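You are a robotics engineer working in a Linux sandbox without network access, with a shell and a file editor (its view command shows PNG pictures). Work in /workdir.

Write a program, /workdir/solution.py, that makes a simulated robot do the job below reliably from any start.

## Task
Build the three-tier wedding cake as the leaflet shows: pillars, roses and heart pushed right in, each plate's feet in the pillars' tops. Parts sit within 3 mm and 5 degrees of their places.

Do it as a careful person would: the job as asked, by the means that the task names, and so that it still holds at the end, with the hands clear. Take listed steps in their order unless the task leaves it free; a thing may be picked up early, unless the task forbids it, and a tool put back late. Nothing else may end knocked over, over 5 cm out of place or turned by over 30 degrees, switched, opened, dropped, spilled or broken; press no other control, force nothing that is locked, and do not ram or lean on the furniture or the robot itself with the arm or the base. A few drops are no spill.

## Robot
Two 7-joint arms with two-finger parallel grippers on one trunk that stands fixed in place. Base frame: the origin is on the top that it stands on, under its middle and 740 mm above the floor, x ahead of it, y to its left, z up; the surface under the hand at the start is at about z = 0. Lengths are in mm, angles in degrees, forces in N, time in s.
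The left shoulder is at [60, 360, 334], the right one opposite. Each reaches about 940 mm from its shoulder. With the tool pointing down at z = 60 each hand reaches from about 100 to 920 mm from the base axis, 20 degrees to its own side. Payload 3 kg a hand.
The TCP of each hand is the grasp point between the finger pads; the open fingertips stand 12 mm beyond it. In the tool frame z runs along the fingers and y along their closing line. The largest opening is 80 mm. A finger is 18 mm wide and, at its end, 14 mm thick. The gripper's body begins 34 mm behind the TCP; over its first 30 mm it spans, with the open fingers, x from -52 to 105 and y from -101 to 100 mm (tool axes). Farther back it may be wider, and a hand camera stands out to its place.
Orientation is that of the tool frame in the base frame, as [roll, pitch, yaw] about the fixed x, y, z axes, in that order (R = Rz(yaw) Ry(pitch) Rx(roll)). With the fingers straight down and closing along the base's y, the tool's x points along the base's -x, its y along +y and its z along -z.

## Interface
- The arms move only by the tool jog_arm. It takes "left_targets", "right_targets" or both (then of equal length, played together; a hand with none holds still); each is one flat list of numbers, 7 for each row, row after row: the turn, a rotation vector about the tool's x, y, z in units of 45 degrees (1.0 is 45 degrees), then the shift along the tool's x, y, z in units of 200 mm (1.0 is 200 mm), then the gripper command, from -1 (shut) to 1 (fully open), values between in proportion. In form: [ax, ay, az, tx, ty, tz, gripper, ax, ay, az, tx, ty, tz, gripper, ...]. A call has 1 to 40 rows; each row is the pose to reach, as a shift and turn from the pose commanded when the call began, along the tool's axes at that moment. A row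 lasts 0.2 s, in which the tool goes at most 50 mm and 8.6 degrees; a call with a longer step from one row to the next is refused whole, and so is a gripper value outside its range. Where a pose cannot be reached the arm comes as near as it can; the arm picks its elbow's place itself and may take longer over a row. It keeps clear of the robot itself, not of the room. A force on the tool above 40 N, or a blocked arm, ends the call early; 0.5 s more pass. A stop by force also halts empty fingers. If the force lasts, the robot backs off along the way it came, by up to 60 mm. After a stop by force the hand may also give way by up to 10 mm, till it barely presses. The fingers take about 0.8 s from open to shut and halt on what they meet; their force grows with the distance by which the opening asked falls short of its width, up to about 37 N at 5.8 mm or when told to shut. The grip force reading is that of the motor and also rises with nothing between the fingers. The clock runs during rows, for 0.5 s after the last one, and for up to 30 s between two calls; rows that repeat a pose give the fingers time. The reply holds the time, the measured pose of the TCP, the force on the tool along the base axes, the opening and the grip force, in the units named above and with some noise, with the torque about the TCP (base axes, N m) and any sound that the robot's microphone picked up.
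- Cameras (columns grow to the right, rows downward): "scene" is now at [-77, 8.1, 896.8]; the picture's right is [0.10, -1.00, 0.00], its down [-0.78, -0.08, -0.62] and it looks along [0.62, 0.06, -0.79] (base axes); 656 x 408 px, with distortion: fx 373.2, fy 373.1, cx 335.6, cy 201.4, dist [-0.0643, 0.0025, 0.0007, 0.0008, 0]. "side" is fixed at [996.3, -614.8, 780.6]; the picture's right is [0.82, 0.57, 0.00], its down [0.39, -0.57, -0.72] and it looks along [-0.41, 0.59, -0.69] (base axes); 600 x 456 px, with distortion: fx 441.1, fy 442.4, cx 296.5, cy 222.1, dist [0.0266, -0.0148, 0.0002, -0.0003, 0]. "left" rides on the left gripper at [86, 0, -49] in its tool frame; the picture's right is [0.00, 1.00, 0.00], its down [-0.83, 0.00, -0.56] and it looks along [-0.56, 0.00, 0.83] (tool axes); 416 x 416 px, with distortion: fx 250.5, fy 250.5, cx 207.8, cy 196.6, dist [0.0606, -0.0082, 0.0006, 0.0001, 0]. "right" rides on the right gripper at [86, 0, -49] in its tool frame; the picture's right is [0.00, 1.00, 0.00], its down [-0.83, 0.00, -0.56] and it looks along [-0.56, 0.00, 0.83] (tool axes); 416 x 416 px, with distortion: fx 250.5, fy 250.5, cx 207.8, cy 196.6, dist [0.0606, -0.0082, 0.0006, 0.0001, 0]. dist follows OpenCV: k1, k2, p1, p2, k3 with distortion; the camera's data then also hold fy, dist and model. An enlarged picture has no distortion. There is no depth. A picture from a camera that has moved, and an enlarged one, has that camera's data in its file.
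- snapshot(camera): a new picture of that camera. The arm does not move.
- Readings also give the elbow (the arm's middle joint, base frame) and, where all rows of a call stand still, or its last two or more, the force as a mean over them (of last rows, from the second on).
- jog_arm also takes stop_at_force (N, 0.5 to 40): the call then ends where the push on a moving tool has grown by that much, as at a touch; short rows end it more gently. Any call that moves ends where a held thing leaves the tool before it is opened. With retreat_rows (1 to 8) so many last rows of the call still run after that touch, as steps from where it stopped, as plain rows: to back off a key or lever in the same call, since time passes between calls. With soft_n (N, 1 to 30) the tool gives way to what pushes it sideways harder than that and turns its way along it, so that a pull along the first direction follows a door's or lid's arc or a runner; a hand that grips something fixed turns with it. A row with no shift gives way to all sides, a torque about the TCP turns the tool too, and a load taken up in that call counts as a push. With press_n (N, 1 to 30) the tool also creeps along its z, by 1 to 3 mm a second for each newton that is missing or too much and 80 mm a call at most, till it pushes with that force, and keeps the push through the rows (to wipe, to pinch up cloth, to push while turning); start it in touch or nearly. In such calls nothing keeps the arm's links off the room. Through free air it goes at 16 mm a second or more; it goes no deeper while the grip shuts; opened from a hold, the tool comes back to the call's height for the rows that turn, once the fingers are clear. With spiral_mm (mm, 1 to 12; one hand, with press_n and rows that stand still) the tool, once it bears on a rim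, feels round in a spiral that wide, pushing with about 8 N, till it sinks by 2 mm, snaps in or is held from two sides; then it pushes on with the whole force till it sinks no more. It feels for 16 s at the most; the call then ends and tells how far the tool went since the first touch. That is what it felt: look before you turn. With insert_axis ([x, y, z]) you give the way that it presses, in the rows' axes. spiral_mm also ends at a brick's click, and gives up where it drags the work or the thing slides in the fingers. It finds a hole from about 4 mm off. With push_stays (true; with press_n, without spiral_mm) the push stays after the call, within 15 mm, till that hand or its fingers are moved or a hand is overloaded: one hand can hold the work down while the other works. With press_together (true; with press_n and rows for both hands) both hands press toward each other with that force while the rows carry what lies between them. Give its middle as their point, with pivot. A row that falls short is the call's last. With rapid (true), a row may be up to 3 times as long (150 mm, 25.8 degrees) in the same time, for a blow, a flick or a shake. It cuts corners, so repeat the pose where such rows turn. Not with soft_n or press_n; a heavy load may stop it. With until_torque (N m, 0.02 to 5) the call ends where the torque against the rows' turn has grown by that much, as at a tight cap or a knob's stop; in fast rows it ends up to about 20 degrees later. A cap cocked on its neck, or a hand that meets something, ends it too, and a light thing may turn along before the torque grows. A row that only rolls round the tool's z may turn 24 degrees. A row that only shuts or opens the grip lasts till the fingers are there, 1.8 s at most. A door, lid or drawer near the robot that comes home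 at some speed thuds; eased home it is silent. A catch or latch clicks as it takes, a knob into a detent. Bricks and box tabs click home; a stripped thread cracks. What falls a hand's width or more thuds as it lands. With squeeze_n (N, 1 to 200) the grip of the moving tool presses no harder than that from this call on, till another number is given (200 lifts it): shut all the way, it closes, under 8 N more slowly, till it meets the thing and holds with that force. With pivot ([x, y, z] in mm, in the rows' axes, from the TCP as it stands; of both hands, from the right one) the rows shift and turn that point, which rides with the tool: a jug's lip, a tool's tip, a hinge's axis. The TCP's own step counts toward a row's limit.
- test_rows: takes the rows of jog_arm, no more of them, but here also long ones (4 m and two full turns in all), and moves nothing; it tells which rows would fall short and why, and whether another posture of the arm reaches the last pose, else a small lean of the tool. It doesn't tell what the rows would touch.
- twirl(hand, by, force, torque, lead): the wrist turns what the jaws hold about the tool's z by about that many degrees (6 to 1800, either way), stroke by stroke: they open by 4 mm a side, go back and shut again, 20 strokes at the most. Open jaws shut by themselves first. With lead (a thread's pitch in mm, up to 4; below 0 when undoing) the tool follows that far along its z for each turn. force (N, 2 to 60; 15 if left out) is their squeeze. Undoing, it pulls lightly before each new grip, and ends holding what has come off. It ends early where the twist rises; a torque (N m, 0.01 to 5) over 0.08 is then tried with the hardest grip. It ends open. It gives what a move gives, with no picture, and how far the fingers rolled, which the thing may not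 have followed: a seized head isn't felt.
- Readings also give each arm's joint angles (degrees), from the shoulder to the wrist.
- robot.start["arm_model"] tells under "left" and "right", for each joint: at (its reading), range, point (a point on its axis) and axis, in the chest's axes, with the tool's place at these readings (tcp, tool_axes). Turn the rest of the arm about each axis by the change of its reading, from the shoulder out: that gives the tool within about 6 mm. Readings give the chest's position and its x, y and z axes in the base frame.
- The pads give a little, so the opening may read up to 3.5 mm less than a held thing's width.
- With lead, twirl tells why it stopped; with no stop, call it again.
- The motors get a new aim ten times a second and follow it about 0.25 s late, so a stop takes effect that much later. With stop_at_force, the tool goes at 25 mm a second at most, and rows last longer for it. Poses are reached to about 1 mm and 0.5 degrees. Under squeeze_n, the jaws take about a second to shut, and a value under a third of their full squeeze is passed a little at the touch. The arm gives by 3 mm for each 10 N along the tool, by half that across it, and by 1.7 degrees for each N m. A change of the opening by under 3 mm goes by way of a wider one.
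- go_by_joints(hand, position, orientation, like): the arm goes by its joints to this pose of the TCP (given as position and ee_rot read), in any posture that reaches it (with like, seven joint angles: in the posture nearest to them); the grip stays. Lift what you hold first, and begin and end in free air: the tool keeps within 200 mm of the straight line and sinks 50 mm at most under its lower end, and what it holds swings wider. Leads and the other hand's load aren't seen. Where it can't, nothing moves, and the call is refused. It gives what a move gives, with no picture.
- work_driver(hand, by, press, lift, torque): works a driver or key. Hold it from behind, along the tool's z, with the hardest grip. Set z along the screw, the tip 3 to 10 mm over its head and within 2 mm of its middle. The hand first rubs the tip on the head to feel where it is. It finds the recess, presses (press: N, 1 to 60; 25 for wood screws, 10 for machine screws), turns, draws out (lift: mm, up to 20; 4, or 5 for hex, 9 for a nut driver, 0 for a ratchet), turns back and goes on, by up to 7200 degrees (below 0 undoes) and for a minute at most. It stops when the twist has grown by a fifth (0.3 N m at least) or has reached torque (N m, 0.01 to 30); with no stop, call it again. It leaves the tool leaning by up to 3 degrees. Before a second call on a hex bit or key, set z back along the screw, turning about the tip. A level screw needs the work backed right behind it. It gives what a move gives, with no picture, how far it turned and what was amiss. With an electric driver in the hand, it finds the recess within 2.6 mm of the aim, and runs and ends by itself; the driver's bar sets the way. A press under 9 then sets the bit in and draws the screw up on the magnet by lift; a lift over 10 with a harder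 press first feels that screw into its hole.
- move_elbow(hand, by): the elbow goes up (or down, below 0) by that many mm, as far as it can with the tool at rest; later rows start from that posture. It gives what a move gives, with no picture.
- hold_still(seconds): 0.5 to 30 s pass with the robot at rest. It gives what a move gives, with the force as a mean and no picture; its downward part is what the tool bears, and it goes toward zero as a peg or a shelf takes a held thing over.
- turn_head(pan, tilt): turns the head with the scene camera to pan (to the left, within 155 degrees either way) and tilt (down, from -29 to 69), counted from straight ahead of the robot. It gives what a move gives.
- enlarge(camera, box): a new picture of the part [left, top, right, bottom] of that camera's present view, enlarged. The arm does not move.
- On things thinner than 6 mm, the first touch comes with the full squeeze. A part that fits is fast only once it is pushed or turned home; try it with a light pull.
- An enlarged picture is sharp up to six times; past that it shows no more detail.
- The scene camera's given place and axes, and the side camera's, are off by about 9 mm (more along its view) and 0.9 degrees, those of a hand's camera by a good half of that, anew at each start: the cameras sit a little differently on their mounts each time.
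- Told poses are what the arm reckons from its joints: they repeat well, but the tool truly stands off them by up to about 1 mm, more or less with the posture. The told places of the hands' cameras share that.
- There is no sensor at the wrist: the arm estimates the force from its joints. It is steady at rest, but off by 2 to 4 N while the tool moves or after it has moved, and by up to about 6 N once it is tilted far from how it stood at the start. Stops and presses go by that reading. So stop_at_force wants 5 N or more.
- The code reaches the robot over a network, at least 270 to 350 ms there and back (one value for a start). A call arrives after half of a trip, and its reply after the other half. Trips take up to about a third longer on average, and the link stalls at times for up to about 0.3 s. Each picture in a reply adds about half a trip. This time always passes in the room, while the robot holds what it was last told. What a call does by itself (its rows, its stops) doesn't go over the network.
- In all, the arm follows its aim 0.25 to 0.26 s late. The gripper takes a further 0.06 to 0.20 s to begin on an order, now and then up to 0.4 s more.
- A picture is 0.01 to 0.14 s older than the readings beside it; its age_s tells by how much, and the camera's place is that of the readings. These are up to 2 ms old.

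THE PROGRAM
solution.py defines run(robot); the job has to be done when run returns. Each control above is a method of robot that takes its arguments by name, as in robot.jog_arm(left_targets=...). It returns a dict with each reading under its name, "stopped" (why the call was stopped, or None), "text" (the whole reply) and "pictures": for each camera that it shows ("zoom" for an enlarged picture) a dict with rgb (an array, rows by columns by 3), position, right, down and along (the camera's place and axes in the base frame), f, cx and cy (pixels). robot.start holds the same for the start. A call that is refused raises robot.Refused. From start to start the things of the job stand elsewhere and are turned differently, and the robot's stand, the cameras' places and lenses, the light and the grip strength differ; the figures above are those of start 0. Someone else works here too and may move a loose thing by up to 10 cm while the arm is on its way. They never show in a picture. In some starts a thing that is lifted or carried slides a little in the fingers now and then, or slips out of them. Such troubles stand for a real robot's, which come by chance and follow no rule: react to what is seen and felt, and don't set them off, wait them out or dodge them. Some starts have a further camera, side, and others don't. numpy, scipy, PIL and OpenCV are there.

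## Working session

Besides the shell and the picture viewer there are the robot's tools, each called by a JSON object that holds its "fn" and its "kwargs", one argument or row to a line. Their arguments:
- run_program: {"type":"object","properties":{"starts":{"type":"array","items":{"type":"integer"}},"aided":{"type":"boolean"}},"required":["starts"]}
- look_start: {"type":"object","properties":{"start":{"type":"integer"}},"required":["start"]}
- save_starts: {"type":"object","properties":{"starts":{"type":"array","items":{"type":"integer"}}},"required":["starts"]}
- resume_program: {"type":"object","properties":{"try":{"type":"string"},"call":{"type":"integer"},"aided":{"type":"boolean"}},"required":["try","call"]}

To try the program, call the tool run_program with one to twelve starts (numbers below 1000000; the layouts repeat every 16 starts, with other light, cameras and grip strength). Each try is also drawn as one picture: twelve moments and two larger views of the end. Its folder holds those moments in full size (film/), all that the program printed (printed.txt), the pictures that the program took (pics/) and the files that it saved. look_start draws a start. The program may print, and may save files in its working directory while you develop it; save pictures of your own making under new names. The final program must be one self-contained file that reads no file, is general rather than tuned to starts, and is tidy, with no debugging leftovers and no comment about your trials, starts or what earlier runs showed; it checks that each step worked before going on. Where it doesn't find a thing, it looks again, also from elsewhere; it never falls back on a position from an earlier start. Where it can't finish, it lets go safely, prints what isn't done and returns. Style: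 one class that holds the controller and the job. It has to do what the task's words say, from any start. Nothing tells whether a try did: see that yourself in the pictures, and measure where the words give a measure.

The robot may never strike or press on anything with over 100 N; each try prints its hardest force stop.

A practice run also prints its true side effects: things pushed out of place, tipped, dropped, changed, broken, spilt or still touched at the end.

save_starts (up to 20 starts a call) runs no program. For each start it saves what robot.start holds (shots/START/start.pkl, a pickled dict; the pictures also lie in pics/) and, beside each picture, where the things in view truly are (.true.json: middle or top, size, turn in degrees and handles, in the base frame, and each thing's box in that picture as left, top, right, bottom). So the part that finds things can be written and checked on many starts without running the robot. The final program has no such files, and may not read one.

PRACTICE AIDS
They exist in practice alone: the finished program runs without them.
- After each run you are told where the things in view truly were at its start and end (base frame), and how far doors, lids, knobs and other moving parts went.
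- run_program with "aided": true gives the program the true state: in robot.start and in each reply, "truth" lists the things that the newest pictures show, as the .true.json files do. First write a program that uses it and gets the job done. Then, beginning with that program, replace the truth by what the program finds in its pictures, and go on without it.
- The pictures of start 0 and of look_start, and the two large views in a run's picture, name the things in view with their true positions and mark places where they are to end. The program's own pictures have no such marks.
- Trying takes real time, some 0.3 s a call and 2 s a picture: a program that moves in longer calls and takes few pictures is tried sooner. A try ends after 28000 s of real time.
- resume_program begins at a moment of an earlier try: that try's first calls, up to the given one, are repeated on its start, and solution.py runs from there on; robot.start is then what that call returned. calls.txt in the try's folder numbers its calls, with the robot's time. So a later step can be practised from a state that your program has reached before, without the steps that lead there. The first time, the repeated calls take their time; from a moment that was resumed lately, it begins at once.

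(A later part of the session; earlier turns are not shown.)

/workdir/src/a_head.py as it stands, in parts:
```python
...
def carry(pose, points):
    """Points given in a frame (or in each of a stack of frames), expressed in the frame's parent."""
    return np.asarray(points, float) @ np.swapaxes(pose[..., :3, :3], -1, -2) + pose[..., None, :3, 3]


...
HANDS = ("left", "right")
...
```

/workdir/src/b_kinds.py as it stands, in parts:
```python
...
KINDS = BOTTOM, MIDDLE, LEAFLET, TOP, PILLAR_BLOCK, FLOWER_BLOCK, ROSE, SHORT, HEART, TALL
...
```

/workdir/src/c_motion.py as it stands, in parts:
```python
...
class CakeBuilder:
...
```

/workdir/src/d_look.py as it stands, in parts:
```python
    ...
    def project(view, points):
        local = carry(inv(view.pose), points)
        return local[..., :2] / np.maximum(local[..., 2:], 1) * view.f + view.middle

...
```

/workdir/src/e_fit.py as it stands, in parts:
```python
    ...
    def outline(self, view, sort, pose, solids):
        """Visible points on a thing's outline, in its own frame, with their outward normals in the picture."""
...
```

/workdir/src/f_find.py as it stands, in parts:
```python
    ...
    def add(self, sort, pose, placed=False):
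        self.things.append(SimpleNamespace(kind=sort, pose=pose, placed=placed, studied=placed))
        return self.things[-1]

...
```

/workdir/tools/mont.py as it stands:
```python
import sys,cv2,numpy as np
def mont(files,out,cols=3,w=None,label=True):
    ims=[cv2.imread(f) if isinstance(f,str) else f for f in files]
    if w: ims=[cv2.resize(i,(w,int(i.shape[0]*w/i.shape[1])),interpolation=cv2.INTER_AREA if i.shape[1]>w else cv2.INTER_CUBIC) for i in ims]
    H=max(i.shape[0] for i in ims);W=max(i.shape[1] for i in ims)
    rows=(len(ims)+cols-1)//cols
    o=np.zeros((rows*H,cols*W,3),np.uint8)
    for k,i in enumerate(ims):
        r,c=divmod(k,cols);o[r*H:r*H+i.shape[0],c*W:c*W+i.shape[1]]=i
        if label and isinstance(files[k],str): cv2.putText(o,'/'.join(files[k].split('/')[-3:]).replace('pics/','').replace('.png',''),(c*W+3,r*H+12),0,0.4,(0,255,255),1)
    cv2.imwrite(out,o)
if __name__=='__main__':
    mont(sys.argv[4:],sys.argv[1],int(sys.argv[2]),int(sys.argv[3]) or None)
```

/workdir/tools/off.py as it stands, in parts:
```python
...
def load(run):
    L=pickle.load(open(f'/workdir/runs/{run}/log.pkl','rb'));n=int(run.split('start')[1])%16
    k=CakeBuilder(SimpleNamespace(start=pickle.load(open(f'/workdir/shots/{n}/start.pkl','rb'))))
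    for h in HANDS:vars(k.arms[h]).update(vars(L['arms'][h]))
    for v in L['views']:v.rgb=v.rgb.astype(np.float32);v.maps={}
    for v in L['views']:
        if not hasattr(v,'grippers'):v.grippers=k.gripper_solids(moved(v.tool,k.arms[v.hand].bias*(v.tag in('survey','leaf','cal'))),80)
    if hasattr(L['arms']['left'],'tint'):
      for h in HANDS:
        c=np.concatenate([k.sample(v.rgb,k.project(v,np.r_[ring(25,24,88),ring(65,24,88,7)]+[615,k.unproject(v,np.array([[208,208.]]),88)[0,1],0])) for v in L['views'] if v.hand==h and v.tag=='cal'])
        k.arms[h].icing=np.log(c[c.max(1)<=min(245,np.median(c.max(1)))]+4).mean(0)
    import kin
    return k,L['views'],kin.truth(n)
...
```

View /workdir/runs/015_start6/film.png

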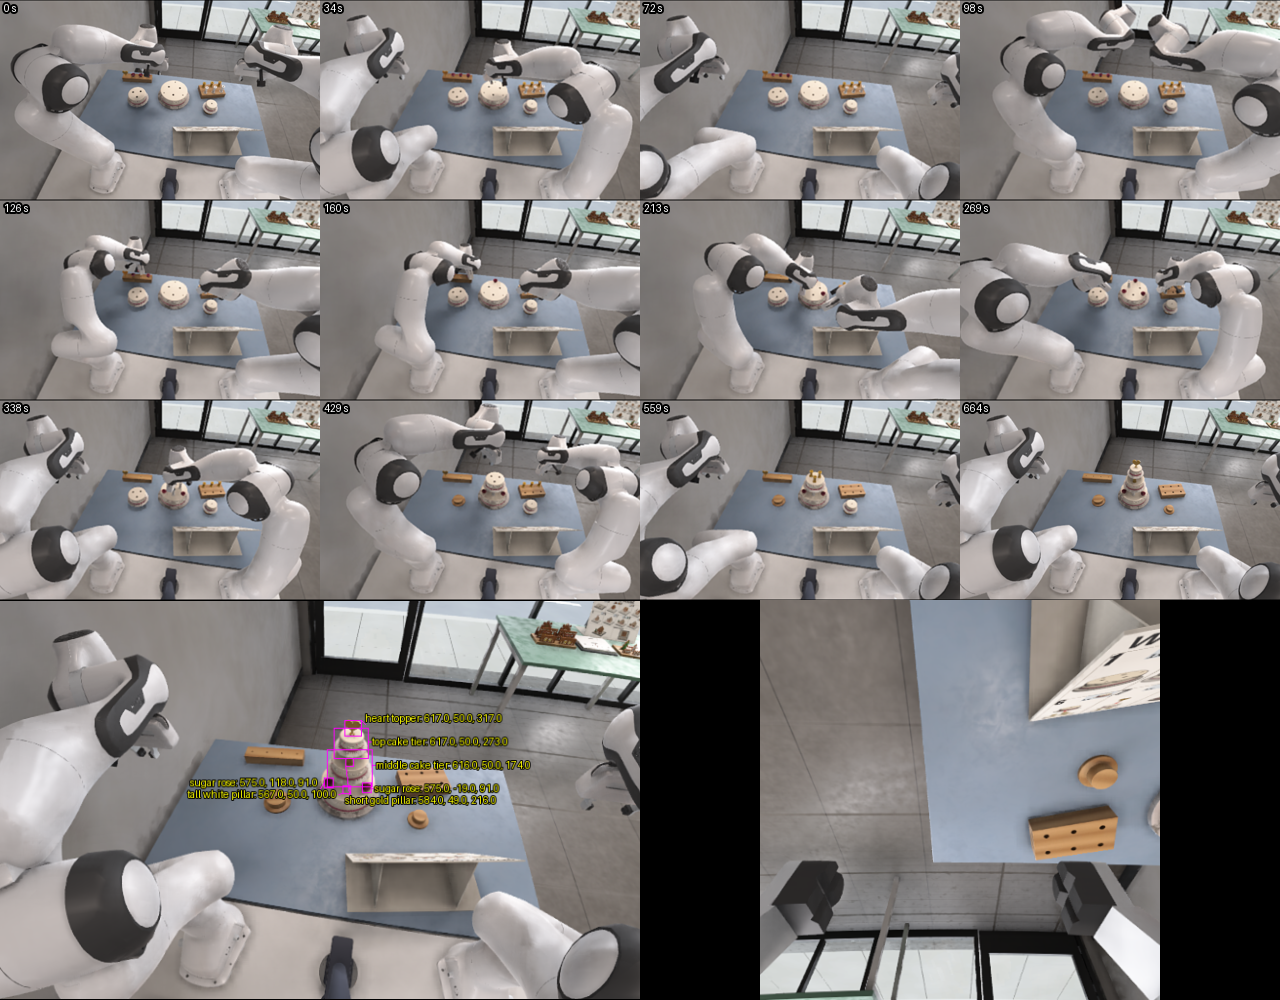

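```bash
cd /workdir; grep -vE "photo|  \. " runs/015_start6/trace.txt | cut -c1-130 | head -150
```

```text
4/7 #3  fit 0 take_stock bottom tier [1] q 0.56 [611.6  58.   88. ] t0.0 y180.0 d [-1.1 -0.8  0. ] a0.0
4/7 #3 ADD bottom tier [611.6  58.   88. ] t0.0 y180.0 
4/7 #3  park left
37/45 #17 CAL right [615.4  49.6  88.7] t0.0 y179.7 [4.9  5.39 6.93] 1.00
37/45 #17  park right
66/79 #29 CAL left [615.4  48.5  88. ] t0.0 y-180.0 [-2.34 -5.04  7.87] 1.00
66/79 #29  park left
81/99 #34  fit 1 take_stock middle tier [13] q 0.30 [295. -35.  66.] t0.0 y180.0 d [-5.5  0.7  0. ] a0.0
81/101 #35  fit 2 take_stock top tier [14] q 0.62 [ 534.7 -223.9   85. ] t0.0 y180.0 d [-1.   0.2  0. ] a0.0
81/101 #35 ADD top tier [ 534.7 -223.9   85. ] t0.0 y180.0 
81/103 #36  fit 3 take_stock pillar block [15] q 0.87 [ 706.8 -244.    22. ] t0.0 y104.2 d [-0.5  0.6  0. ] a0.3
81/103 #36 ADD pillar block [ 706.8 -244.    22. ] t0.0 y104.2 
81/105 #37  fit 4 take_stock short pillar [16] q 0.70 [ 751.7 -298.    16. ] t0.0 y0.0 d [-0.4 -0.1  0. ] a0.0
81/105 #37 ADD short pillar [ 751.7 -298.    16. ] t0.0 y0.0 
81/106 #38  fit 5 take_stock short pillar [17] q 0.72 [ 736.3 -236.8   16. ] t0.0 y0.0 d [-0.6  0.4  0. ] a0.0
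81/106 #38 ADD short pillar [ 736.3 -236.8   16. ] t0.0 y0.0 
81/111 #39  fit 6 take_stock tall pillar [18] q 0.82 [ 678.2 -251.6    8. ] t0.0 y0.0 d [-0.7  0.3  0. ] a0.0
81/111 #39 ADD tall pillar [ 678.2 -251.6    8. ] t0.0 y0.0 
81/112 #40  fit 7 take_stock tall pillar [19] q 0.71 [ 662.7 -190.7    8. ] t0.0 y0.0 d [-0.9  0.2  0. ] a0.0
81/112 #40 ADD tall pillar [ 662.7 -190.7    8. ] t0.0 y0.0 
81/114 #41  fit 8 take_stock tall pillar [20] q 0.82 [ 693.4 -312.8    8. ] t0.0 y0.0 d [-0.8  0.2  0. ] a0.0
81/114 #41 ADD tall pillar [ 693.4 -312.8    8. ] t0.0 y0.0 
93/121 #44  fit 9 take_stock middle tier [22] q 0.73 [533.6 308.7  95. ] t0.0 y180.0 d [ 1.1 -0.2  0. ] a0.0
93/121 #44 ADD middle tier [533.6 308.7  95. ] t0.0 y180.0 
93/123 #45  fit 10 take_stock flower block [23] q 0.76 [755.2 375.8  22. ] t0.0 y94.4 d [ 0.6 -0.3  0. ] a0.0
93/123 #45 ADD flower block [755.2 375.8  22. ] t0.0 y94.4 
93/125 #46  fit 11 take_stock rose [24] q 0.61 [759.3 343.4  22. ] t0.0 y0.0 d [ 0.8 -1.2  0. ] a0.0
93/125 #46 ADD rose [759.3 343.4  22. ] t0.0 y0.0 
93/126 #47  fit 12 take_stock rose [25] q 0.60 [762.7 280.9  22. ] t0.0 y0.0 d [-0.3 -0.2  0. ] a0.0
93/126 #47 ADD rose [762.7 280.9  22. ] t0.0 y0.0 
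93/127 #48  fit 13 take_stock rose [26] q 0.62 [754.3 407.2  22. ] t0.0 y0.0 d [ 0.9 -0.9  0. ] a0.0
93/127 #48 ADD rose [754.3 407.2  22. ] t0.0 y0.0 
93/130 #49  fit 14 take_stock heart [27] q 0.70 [749.  471.2  22. ] t0.0 y94.2 d [ 0.2 -1.1  0. ] a7.2
93/130 #49 ADD heart [749.  471.2  22. ] t0.0 y94.2 
101/135 #51  fit 15 take_stock top tier [28] q 0.78 [ 535.3 -222.9   85. ] t0.0 y179.5 d [0.6 1.  0. ] a0.5
101/135 #51  fit 16 take_stock short pillar [28] q 0.57 [ 750.9 -299.2   16. ] t0.0 y0.2 d [-0.8 -1.2  0. ] a0.2
101/135 #51  fit 17 take_stock short pillar [28] q 0.55 [ 735.1 -238.4   16. ] t0.0 y0.7 d [-1.2 -1.6  0. ] a0.7
101/135 #51  fit 18 take_stock tall pillar [28] q 0.64 [ 678.1 -252.3    8. ] t0.0 y0.4 d [-0.1 -0.7  0. ] a0.4
101/135 #51  fit 19 take_stock tall pillar [28] q 0.62 [ 662.8 -191.1    8. ] t0.0 y-0.1 d [ 0.1 -0.4  0. ] a0.1
101/135 #51  fit 20 take_stock tall pillar [28] q 0.63 [ 693.7 -313.3    8. ] t0.0 y-0.1 d [ 0.3 -0.5 -0. ] a0.1
101/137 #52  fit 21 take_stock leaflet [29] q 0.63 [ 294.6 -198.1    0. ] t0.0 y8.6 d [0.1 0.1 0. ] a0.1
101/137 #52 ADD leaflet [ 294.6 -198.1    0. ] t0.0 y8.6 
101/139 #53  fit 22 take_stock short pillar [30] q 0.66 [ 719.6 -176.8   16. ] t0.0 y0.0 d [-0.4  0.7  0. ] a0.0
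101/139 #53 ADD short pillar [ 719.6 -176.8   16. ] t0.0 y0.0 
101/141 #53 TAKE left rose [759.3 343.4  22. ] t0.0 y0.0 (0, 3.6, 32) slope 0.00 room 9.30
110/148 #55  fit 23 refit rose [31] q 0.56 [759.3 344.3  22. ] t0.0 y0.0 d [-0.   0.9  0. ] a0.0
112/151 #57  fit 24 refit rose [31, 32] q 0.55 [758.2 345.1  22.5] t0.0 y0.0 d [-1.1  0.8  0.5] a0.0
121/162 #61 WORK left [694.4  48.8 110.6] t180.0 y104.9 room 9.30
133/177 #65  eyes ['left', 'right']
133/181 #67  offset left [0.12 0.39 0.  ]
133/181 #67  offset right [-0.1  0.9  0. ]
133/181 #67  fit 25 gauge rose [33, 34] q 0.60 [694.7  48.4 112.4] t0.7 y-16.4 d [ 0.2 -0.5 -0.9] a1.4
136/186 #70  offset left [0.06 0.38 0.  ]
136/186 #70  offset right [-0.05  0.96  0.  ]
136/186 #70  fit 26 gauge rose [35, 36] q 0.59 [694.3  49.   97.1] t1.2 y-16.1 d [-0.3 -0.5  0.6] a1.3
144/197 #75  offset left None
144/197 #75  offset right [-0.14  0.83  0.  ]
144/197 #75  fit 27 insert rose [37, 38] q 0.53 [694.3  48.6  65.1] t0.5 y-15.1 d [-0.2 -0.6 -0.9] a0.5
144/197 #75 ADD rose [694.4  48.8  66. ] t0.0 y-15.1 placed
144/200 #75 TAKE left rose [762.7 280.9  22. ] t0.0 y0.0 (0, 3.6, 32) slope 0.00 room 9.30
151/206 #77  fit 28 refit rose [39] q 0.56 [763.9 280.1  22. ] t0.0 y0.0 d [ 1.2 -0.7  0. ] a0.0
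154/209 #79  fit 29 refit rose [39, 40] q 0.53 [763.  280.5  22. ] t0.0 y0.0 d [-1.   0.4 -0. ] a0.0
163/221 #83 WORK left [575.7 -19.3 110.6] t180.0 y89.9 room 9.30
170/230 #86  eyes ['left', 'right']
170/233 #88  offset left [0.05 0.11 0.  ]
170/233 #88  offset right [0.42 1.17 0.  ]
170/233 #88  fit 30 gauge rose [41, 42] q 0.61 [575.8 -20.1 113.2] t2.9 y-29.7 d [-0.1 -0.8 -0.1] a2.8
173/239 #91  offset left None
173/239 #91  offset right [0.4 1.2 0. ]
173/239 #91  fit 31 gauge rose [43, 44] q 0.62 [576.  -18.5  97.2] t1.0 y-30.9 d [0.4 0.7 0.1] a1.2
182/252 #96  offset left None
182/252 #96  offset right [0.71 1.41 0.  ]
182/252 #96  fit 32 insert rose [45, 46] q 0.53 [575.5 -19.6  65.1] t0.6 y-30.1 d [-0.3 -0.4 -0.9] a0.6
182/252 #96 ADD rose [575.7 -19.3  66. ] t0.0 y-30.1 placed
182/254 #96 TAKE left rose [754.3 407.2  22. ] t0.0 y0.0 (0, 3.6, 32) slope 0.00 room 9.30
190/262 #98  fit 33 refit rose [47] q 0.58 [754.2 408.   22. ] t0.0 y0.0 d [-0.1  0.8  0. ] a0.0
192/265 #100  fit 34 refit rose [47, 48] q 0.54 [753.  408.9  22.2] t0.0 y0.0 d [-1.2  0.8  0.2] a0.0
202/276 #104 WORK left [576.1 117.6 110.6] t180.0 y89.9 room 9.30
209/287 #107  eyes ['left', 'right']
209/289 #109  offset left [-0.07  0.28  0.  ]
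209/289 #109  offset right [0.36 0.12 0.  ]
209/290 #109  fit 35 gauge rose [49, 50] q 0.55 [575.9 116.8 112.5] t2.5 y-29.7 d [ 0.2 -1.  -1. ] a2.5
212/296 #112  offset left [-0.17  0.27  0.  ]
212/296 #112  offset right [0.42 0.19 0.  ]
212/296 #112  fit 36 gauge rose [51, 52] q 0.60 [575.9 118.1  97.3] t1.6 y-30.6 d [-0.4  0.1  0.2] a1.8
220/307 #117  offset left None
220/307 #117  offset right None
220/308 #117  fit 37 insert rose [53, 54] q 0.56 [574.6 118.   65.4] t1.4 y-30.1 d [-1.3  0.2 -0.6] a1.4
220/308 #117 ADD rose [576.1 117.6  66. ] t0.0 y-30.1 placed
220/308 #117 TAKE right tall pillar [ 678.2 -251.6    8. ] t0.0 y0.0 (0, 3.6, 17.5) slope 0.00 room 10
226/314 #119  fit 38 refit tall pillar [55] q 0.90 [ 677.9 -250.5    8. ] t0.0 y0.0 d [-0.4  1.1  0. ] a0.0
228/317 #121  fit 39 refit tall pillar [55, 56] q 0.86 [ 677.7 -250.5    7.8] t0.0 y0.0 d [-0.1 -0.1 -0.2] a0.0
238/329 #125 WORK right [639.5  90.6 128.6] t180.0 y-105.1 room 10
246/342 #128  eyes ['right', 'left']
246/345 #130  offset right [-0.28 -0.13  0.  ]
246/345 #130  offset left [0.59 0.02 0.  ]
246/345 #130  fit 40 gauge tall pillar [57, 58] q 0.41 [639.6  90.8 112.7] t0.1 y28.3 d [ 0.2  0.6 -0.6] a1.5
249/350 #133  offset right None
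249/350 #133  offset left [ 0.54 -0.04  0.  ]
249/350 #133  fit 41 gauge tall pillar [59, 60] q 0.43 [639.   90.9  96.8] t0.2 y27.7 d [-0.3 -0.2  0.3] a0.6
259/364 #138  offset right None
259/364 #138  offset left None
259/364 #138  fit 42 insert tall pillar [61, 62] q 0.45 [639.4  91.4  52. ] t0.6 y29.8 d [ 0.2  1.  -0. ] a0.6
259/364 #138 ADD tall pillar [639.5  90.6  52. ] t0.0 y29.9 placed
259/364 #138 TAKE right tall pillar [ 662.7 -190.7    8. ] t0.0 y0.0 (0, 3.6, 17.5) slope 0.00 room 10
263/369 #140  fit 43 refit tall pillar [63] q 0.85 [ 662.2 -189.5    8. ] t0.0 y0.0 d [-0.5  1.2  0. ] a0.0
265/372 #142  fit 44 refit tall pillar [63, 64] q 0.85 [ 662.  -189.6    8. ] t0.0 y0.0 d [-0.2 -0.1  0. ] a0.0
275/384 #146 WORK right [639.3   7.4 128.6] t180.0 y-120.1 room 10
280/391 #148  eyes ['right', 'left']
280/394 #150  offset right [-0.34  0.09  0.  ]
280/394 #150  offset left [ 0.8  -0.56  0.  ]
280/394 #150  fit 45 gauge tall pillar [65, 66] q 0.33 [639.    7.8 112.8] t0.3 y14.5 d [-0.  -0.2 -0.3] a0.5
283/400 #153  offset right [-0.18  0.34  0.  ]
283/400 #153  offset left [ 0.78 -0.68  0.  ]
283/400 #153  fit 46 gauge tall pillar [67, 68] q 0.41 [639.    7.6  97.2] t0.5 y16.5 d [-0.   0.7 -0.1] a2.1
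292/415 #158  offset right None
292/415 #158  offset left None
292/415 #158  fit 47 insert tall pillar [69, 70] q 0.46 [639.    8.1  51.5] t0.4 y14.9 d [-0.1  0.3 -0.5] a0.4
292/415 #158 ADD tall pillar [639.3   7.4  52. ] t0.0 y14.9 placed
292/418 #158 TAKE right tall pillar [ 693.4 -312.8    8. ] t0.0 y0.0 (0, 3.6, 17.5) slope 0.00 room 10
300/427 #160  fit 48 refit tall pillar [71] q 0.86 [ 693.6 -311.7    8. ] t0.0 y0.0 d [0.2 1.1 0. ] a0.0
302/430 #162  fit 49 refit tall pillar [71, 72] q 0.82 [ 693.4 -311.7    8.1] t0.0 y0.0 d [-0.2  0.   0.1] a0.0
312/444 #166 WORK right [567.4  49.2 128.6] t180.0 y-105.1 room 10
320/460 #169  eyes ['right', 'left']
320/463 #171  offset right [-0.29 -0.3   0.  ]
320/463 #171  offset left [ 0.88 -0.32  0.  ]
320/463 #171  fit 50 gauge tall pillar [73, 74] q 0.35 [567.2  49.2 112.8] t0.5 y44.4 d [-0.5 -0.1 -0.3] a0.8
323/470 #174  offset right None
323/470 #174  offset left [ 0.8 -0.4  0. ]
323/470 #174  fit 51 gauge tall pillar [75, 76] q 0.32 [566.2  48.8  96.2] t0.6 y43.6 d [ 0.1  0.2 -0.5] a0.8
332/484 #179  offset right None
332/484 #179  offset left None
332/484 #179  fit 52 insert tall pillar [77, 78] q 0.44 [567.3  49.4  52. ] t0.4 y44.9 d [ 0.2  0.5 -0. ] a0.4
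332/484 #179 ADD tall pillar [567.4  49.2  52. ] t0.0 y44.9 placed
332/484 #179  park left
340/492 #182  measure right [533.9 308.8  95. ] t0.0 y-163.9
340/492 #182  park right
353/504 #186  measure left [534.1 309.2  95. ] t0.0 y-163.6
353/504 #186  located [534. 309.  95.] t0.0 y-163.7
353/505 #186  park right
369/523 #191  fit 53 refit middle tier [81, 82] q 0.51 [534.5 309.2  94.8] t0.0 y-163.7 d [ 0.4  0.2 -0.2] a0.0
400/586 #207 ADD middle tier [615.4  49.  207. ] t0.0 y179.9 
400/586 #207  park left
409/598 #210  measure right [616.3  48.2 207. ] t0.0 y179.4
409/598 #210  park right
421/609 #214  measure left [616.2  48.2 207. ] t0.0 y179.7
421/609 #214  located [616.2  48.2 207. ] t0.0 y179.5
421/612 #214 TAKE right short pillar [ 751.7 -298.    16. ] t0.0 y0.0 (0, 3.6, 17.5) slope 0.00 room 10
429/620 #216  fit 54 refit short pillar [93] q 0.68 [ 751.3 -296.8   16. ] t0.0 y0.0 d [-0.4  1.2  0. ] a0.0
431/623 #218  fit 55 refit short pillar [93, 94] q 0.66 [ 751.4 -296.7   15.8] t0.0 y0.0 d [ 0.1  0.  -0.2] a0.0
```

```bash
cd /workdir; cat > tools/lg.py <<'E'
"""dev logs: from lg import *; k,L=opn('015_start6')"""
from off import *
SORT={s.name:s for s in KINDS}
def opn(run):
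    d=glob.glob(f'/workdir/runs/{run}*')[0] if '_' not in run else f'/workdir/runs/{run}'
    L=pickle.load(open(d+'/log.pkl','rb'));n=int(d.split('start')[1])%16
    k=CakeBuilder(SimpleNamespace(start=pickle.load(open(f'/workdir/shots/{n}/start.pkl','rb'))))
    for h in HANDS:vars(k.arms[h]).update(vars(L['arms'][h]))
    for v in L['views']:v.rgb=cv2.imdecode(v.rgb,1).astype(np.float32);v.maps={}
    return k,L
def state(k,v):
    k.things=[]
    for n,p,pl in v.things:k.add(SORT[n],p,pl)
def over(k,v,items=(),label='',z=1.0,flip=False):
    im=cv2.resize(v.rgb.astype(np.uint8)[:,:,::-1],None,fx=z,fy=z,interpolation=cv2.INTER_AREA if z<1 else cv2.INTER_CUBIC)
    for sort,pose in items:
        p,n=k.outline(v,sort,pose,[])
        for x,y in (k.project(v,carry(pose,p))+0.5)*z-0.5 if len(p) else []:im[int(round(y)),int(round(x))]=(0,255,0)
    if flip:im=im[::-1,::-1].copy()
    cv2.putText(im,str(label),(4,14),0,0.45,(0,255,255));return im
def pics(k,L,ids,z=0.75,cols=4,flip=True):mont([over(k,L['views'][i],(),i,z,flip) for i in ids],'/tmp/m.png',cols)
def fits(k,L,ids,z=1.0,cols=4):
    ims=[]
    for i in ids:
        f=L['fits'][i]
        for j,vp in zip(f['views'],f['vp']):
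            v=L['views'][j];v.pose=vp;ims.append(over(k,v,[(SORT[f['sort']],f['pose'])],'f%d v%d q%.2f'%(i,j,f['q']),z,True))
    mont(ims,'/tmp/m.png',cols)
E
sed -n '/#186  located/,/#207 ADD/p;/TAKE right top/,/located \[617/p' runs/015_start6/trace.txt | cut -c1-150
```

```text
353/504 #186  located [534. 309.  95.] t0.0 y-163.7
353/505 #186  park right
359/509 #187   . jog l 17 [599.1 376.6 128.4] t155.8 y46.0 lag [0.76 0.33] F [-0.7 -0.8 -0.1] gap 59.60 0.10 
367/518 #188   . jog r 35 [468.9 241.3 128.6] t156.1 y-133.9 lag [0.7 0.2] F [-0.2  0.   0.7] gap 59.60 0.00 
369/519 #189   . go_ r 0 [469.3 241.8 129.4] t156.1 y-133.6 lag [0.62 0.15] F [0.2 0.1 0.8] gap 59.60 0.00 
369/521 #190   photo 81 left ['persist', 'mount_middle', 'pictures']
369/522 #191   photo 82 right ['persist', 'mount_middle', 'pictures']
369/523 #191  fit 53 refit middle tier [81, 82] q 0.51 [534.5 309.2  94.8] t0.0 y-163.7 d [ 0.4  0.2 -0.2] a0.0
371/524 #192   . jog l 3 [599.3 376.9  69.3] t155.8 y46.0 lag [1.   0.33] F [ 0.6  1.2 -0.5] gap 59.60 0.00 
371/524 #192   . jog r 3 [469.5 241.8  68.9] t156.1 y-133.6 lag [0.24 0.15] F [ 0.  -0.2  1.7] gap 59.60 0.00 
374/527 #193   . jog l 8 [599.1 376.8  39.1] t155.9 y46.0 lag [0.72 0.28] F [1.9 0.7 0. ] gap 59.60 0.10 
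374/527 #193   . jog r 8 [469.8 241.7  38.9] t156.1 y-133.6 lag [0.34 0.15] F [0.7 0.1 0.7] gap 59.60 0.10 
376/531 #194   . jog l 8 [589.4 366.9  40.5] t156.7 y46.3 lag [5.08 0.7 ] F [ 5.9  6.7 -1.3] gap 59.80 0.10 
376/531 #194   . jog r 8 [479.8 252.4  38.7] t156.5 y-133.4 lag [3.05 0.58] F [-5.6 -5.8  1.9] gap 59.80 0.00 
381/540 #195   . jog l 18 [586.8 364.6 176.1] t156.2 y46.3 lag [1.41 0.22] F [ 2.8  2.1 -4.9] gap 59.80 0.20 
381/540 #195   . jog r 18 [481.6 254.1 174.7] t156.2 y-133.6 lag [1.3  0.23] F [-1.1 -2.4 -1.2] gap 59.80 0.40 
381/542 #196   photo 83 left ['persist', 'mount_middle', 'pictures']
381/543 #197   photo 84 right ['persist', 'mount_middle', 'pictures']
388/556 #198   . jog l 26 [682.1  87.7 175.6] t156.0 y30.2 lag [1.82 0.32] F [ 4.8  3.4 -2.1] gap 59.80 0.20 
388/556 #198   . jog r 26 [549.4  11.3 175.6] t156.2 y-149.9 lag [0.74 0.32] F [-3.2 -1.5 -0.5] gap 59.60 0.10 
388/558 #199   photo 85 left ['persist', 'mount_middle', 'pictures']
388/560 #200   photo 86 right ['persist', 'mount_middle', 'pictures']
392/566 #201   . jog l 11 [681.3  86.9 159.5] t156.0 y30.2 lag [0.77 0.32] F [6.3 2.5 0.8] gap 59.80 0.60 
392/566 #201   . jog r 11 [549.2  11.1 159.7] t156.2 y-149.9 lag [0.98 0.32] F [-1.6 -2.   0. ] gap 59.80 0.00 
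392/568 #202   photo 87 left ['persist', 'mount_middle', 'pictures']
392/570 #203   photo 88 right ['persist', 'mount_middle', 'pictures']
397/580 #204   . jog l 17 [696.7  95.6 159.9] t155.9 y30.2 lag [0.36 0.34] F [-1.8 -0.1 -0.5] gap 59.60 0.00 
397/580 #204   . jog r 17 [534.5   2.9 159.4] t156.1 y-150.0 lag [0.55 0.22] F [ 0.3 -0.4 -0.7] gap 59.60 0.00 
397/581 #205   photo 89 left ['persist', 'mount_middle', 'pictures']
397/583 #206   photo 90 right ['persist', 'mount_middle', 'pictures']
400/586 #207   . jog l 6 [696.9  95.5 250.1] t155.9 y30.2 lag [0.58 0.34] F [ 0.8 -1.3  0.2] gap 59.60 0.00 
400/586 #207   . jog r 6 [534.1   2.7 250. ] t156.1 y-150.0 lag [0.35 0.17] F [-0.3 -0.3  0.2] gap 59.60 0.00 
400/586 #207 ADD middle tier [615.4  49.  207. ] t0.0 y179.9 
564/829 #287 TAKE right top tier [ 534.5 -224.1   85. ] t0.0 y-154.0  slope 0.00 room 10
566/830 #288   . jog r 4 [ 534.5 -223.8  189.7] t179.9 y-124.2 lag [0.38 0.24] F [-0.3  1.  -0.8] gap 79.40 0.10 
566/832 #289   photo 119 right ['persist', 'mount_top', 'take']
566/832 #289  fit 69 refit top tier [119] q 0.79 [ 534.4 -224.4   85. ] t0.0 y-154.0 d [-0.1 -0.3  0. ] a0.0
568/833 #290   . jog r 3 [ 534.4 -224.7  115.2] t179.6 y-123.7 lag [0.07 0.25] F [ 0.4 -0.6  1. ] gap 79.40 0.20 
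568/834 #291   photo 120 right ['persist', 'mount_top', 'take']
568/834 #291  fit 70 refit top tier [119, 120] q 0.80 [ 534.  -224.7   86.7] t0.0 y-154.0 d [-0.4 -0.3  1.7] a0.0
570/836 #292   . jog r 2 [ 533.9 -224.7   91.8] t179.9 y-124.2 lag [0.18 0.17] F [ 0.7  0.4 -0.1] gap 79.40 0.00 
572/838 #293   . jog r 7 [ 533.8 -224.7   71.7] t180.0 y-124.1 lag [0.38 0.24] F [-0.3  0.  -0.4] gap 79.40 0.00 
575/842 #294   . jog r 4 [ 533.8 -224.8   71.8] t179.9 y-123.8 lag [0.46 0.14] F [ 0.4 -0.2 -0.2] gap 70.10 1.50 
577/846 #295   . jog r 2 [ 534.1 -224.3   97. ] t179.9 y-123.8 lag [0.47 0.14] F [ 0.9  0.6 -1.9] gap 67.70 2.20 
577/846 #295 WORK right [616.2  48.2 286. ] t180.0 y-150.5 room 10
582/852 #296   . jog l 16 [493.5 266.  325.9] t124.2 y-60.1 lag [0.39 0.24] F [-0.8 -0.6  1.2] gap 59.60 0.10 
586/860 #297   . jog r 13 [615.8  48.3 319.7] t179.9 y-150.5 lag [0.48 0.1 ] F [-1.3  0.2 -1.2] gap 66.50 3.10 
587/862 #298   . jog r 2 [616.   48.3 317.9] t179.9 y-150.5 lag [0.22 0.1 ] F [-0.9 -0.2 -0.6] gap 66.50 2.50 
587/862 #298  eyes ['right', 'left']
587/863 #299   photo 121 right ['build', 'persist', 'mount_top']
587/865 #300   photo 122 left ['build', 'persist', 'mount_top']
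590/868 #301   . jog r 5 [615.9  48.3 297.3] t179.9 y-150.5 lag [0.59 0.21] F [ 0.6  2.  -1.5] gap 66.50 2.40 
590/869 #302   photo 123 right ['build', 'persist', 'mount_top']
590/871 #303   photo 124 left ['build', 'persist', 'mount_top']
593/874 #304   . jog r 6 [616.3  48.  290.7] t179.9 y-150.5 lag [0.42 0.31] F [ 1.3  0.9 -1.3] gap 66.50 2.50 
593/876 #305   photo 125 right ['build', 'persist', 'mount_top']
593/877 #306   photo 126 left ['build', 'persist', 'mount_top']
595/880 #307   . jog r 1 [616.3  47.9 290.7] t179.6 y-150.5 lag [0.45 0.3 ] F [0.4 0.6 0.2] gap 80.00 0.00 
597/883 #308   . jog r 5 [616.1  47.7 350.7] t179.6 y-150.5 lag [0.74 0.3 ] F [-0.2 -0.3 -1.1] gap 80.00 0.00 
597/884 #309   photo 127 right ['build', 'persist', 'mount_top']
597/885 #310   photo 128 left ['build', 'persist', 'mount_top']
597/885 #310 ADD top tier [616.2  48.2 301. ] t0.0 y179.5 
600/887 #311   . jog r 5 [553.7  20.1 470. ] t179.4 y-159.7 lag [0.49 0.34] F [0.3 0.2 0.4] gap 80.00 0.00 
600/889 #312   photo 129 right ['confirm', 'locate', 'look']
600/889 #312  measure right [617.4  48.1 301. ] t0.0 y179.0
600/889 #312  park right
605/893 #313   . jog r 18 [ 339.7 -530.2  420.2] t179.9 y180.0 lag [0.44 0.14] F [-0.1  0.5  0.9] gap 80.00 0.00 
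607/895 #314   . go_ r 0 [ 340.  -530.   420.4] t179.8 y-179.9 lag [0.44 0.22] F [-0.8  0.5 -0.1] gap 80.00 0.00 
610/898 #315   . jog l 11 [598.2 105.3 477.1] t179.9 y109.8 lag [0.32 0.25] F [ 1.8 -0.8 -1.1] gap 59.60 0.00 
610/899 #316   photo 130 left ['confirm', 'locate', 'look']
610/899 #316  measure left [617.5  48.7 301. ] t0.0 y180.0
610/899 #316  located [617.4  48.4 301. ] t0.0 y179.5
```

```bash
cd /workdir && wc -l src/*.py tools/*.py && cat build.sh
```

```text
   138 src/a_head.py
    99 src/b_kinds.py
   319 src/c_motion.py
   146 src/d_look.py
   162 src/e_fit.py
   137 src/f_find.py
   234 src/g_pegs.py
   169 src/h_tiers.py
    49 src/i_job.py
     4 src/z_run.py
    77 tools/base.py
    59 tools/dev.py
    39 tools/e2.py
    29 tools/fake.py
    38 tools/fake2.py
    59 tools/kin.py
    28 tools/lg.py
    36 tools/lib.py
    13 tools/mont.py
    39 tools/off.py
  1874 total
#!/bin/bash
cd /workdir
if [ "$1" = dev ]; then cat src/[a-y]_*.py tools/dev.py $2 > solution.py; else cat src/[a-z]_*.py > solution.py; fi
python3 -m py_compile solution.py && wc -l solution.py
```

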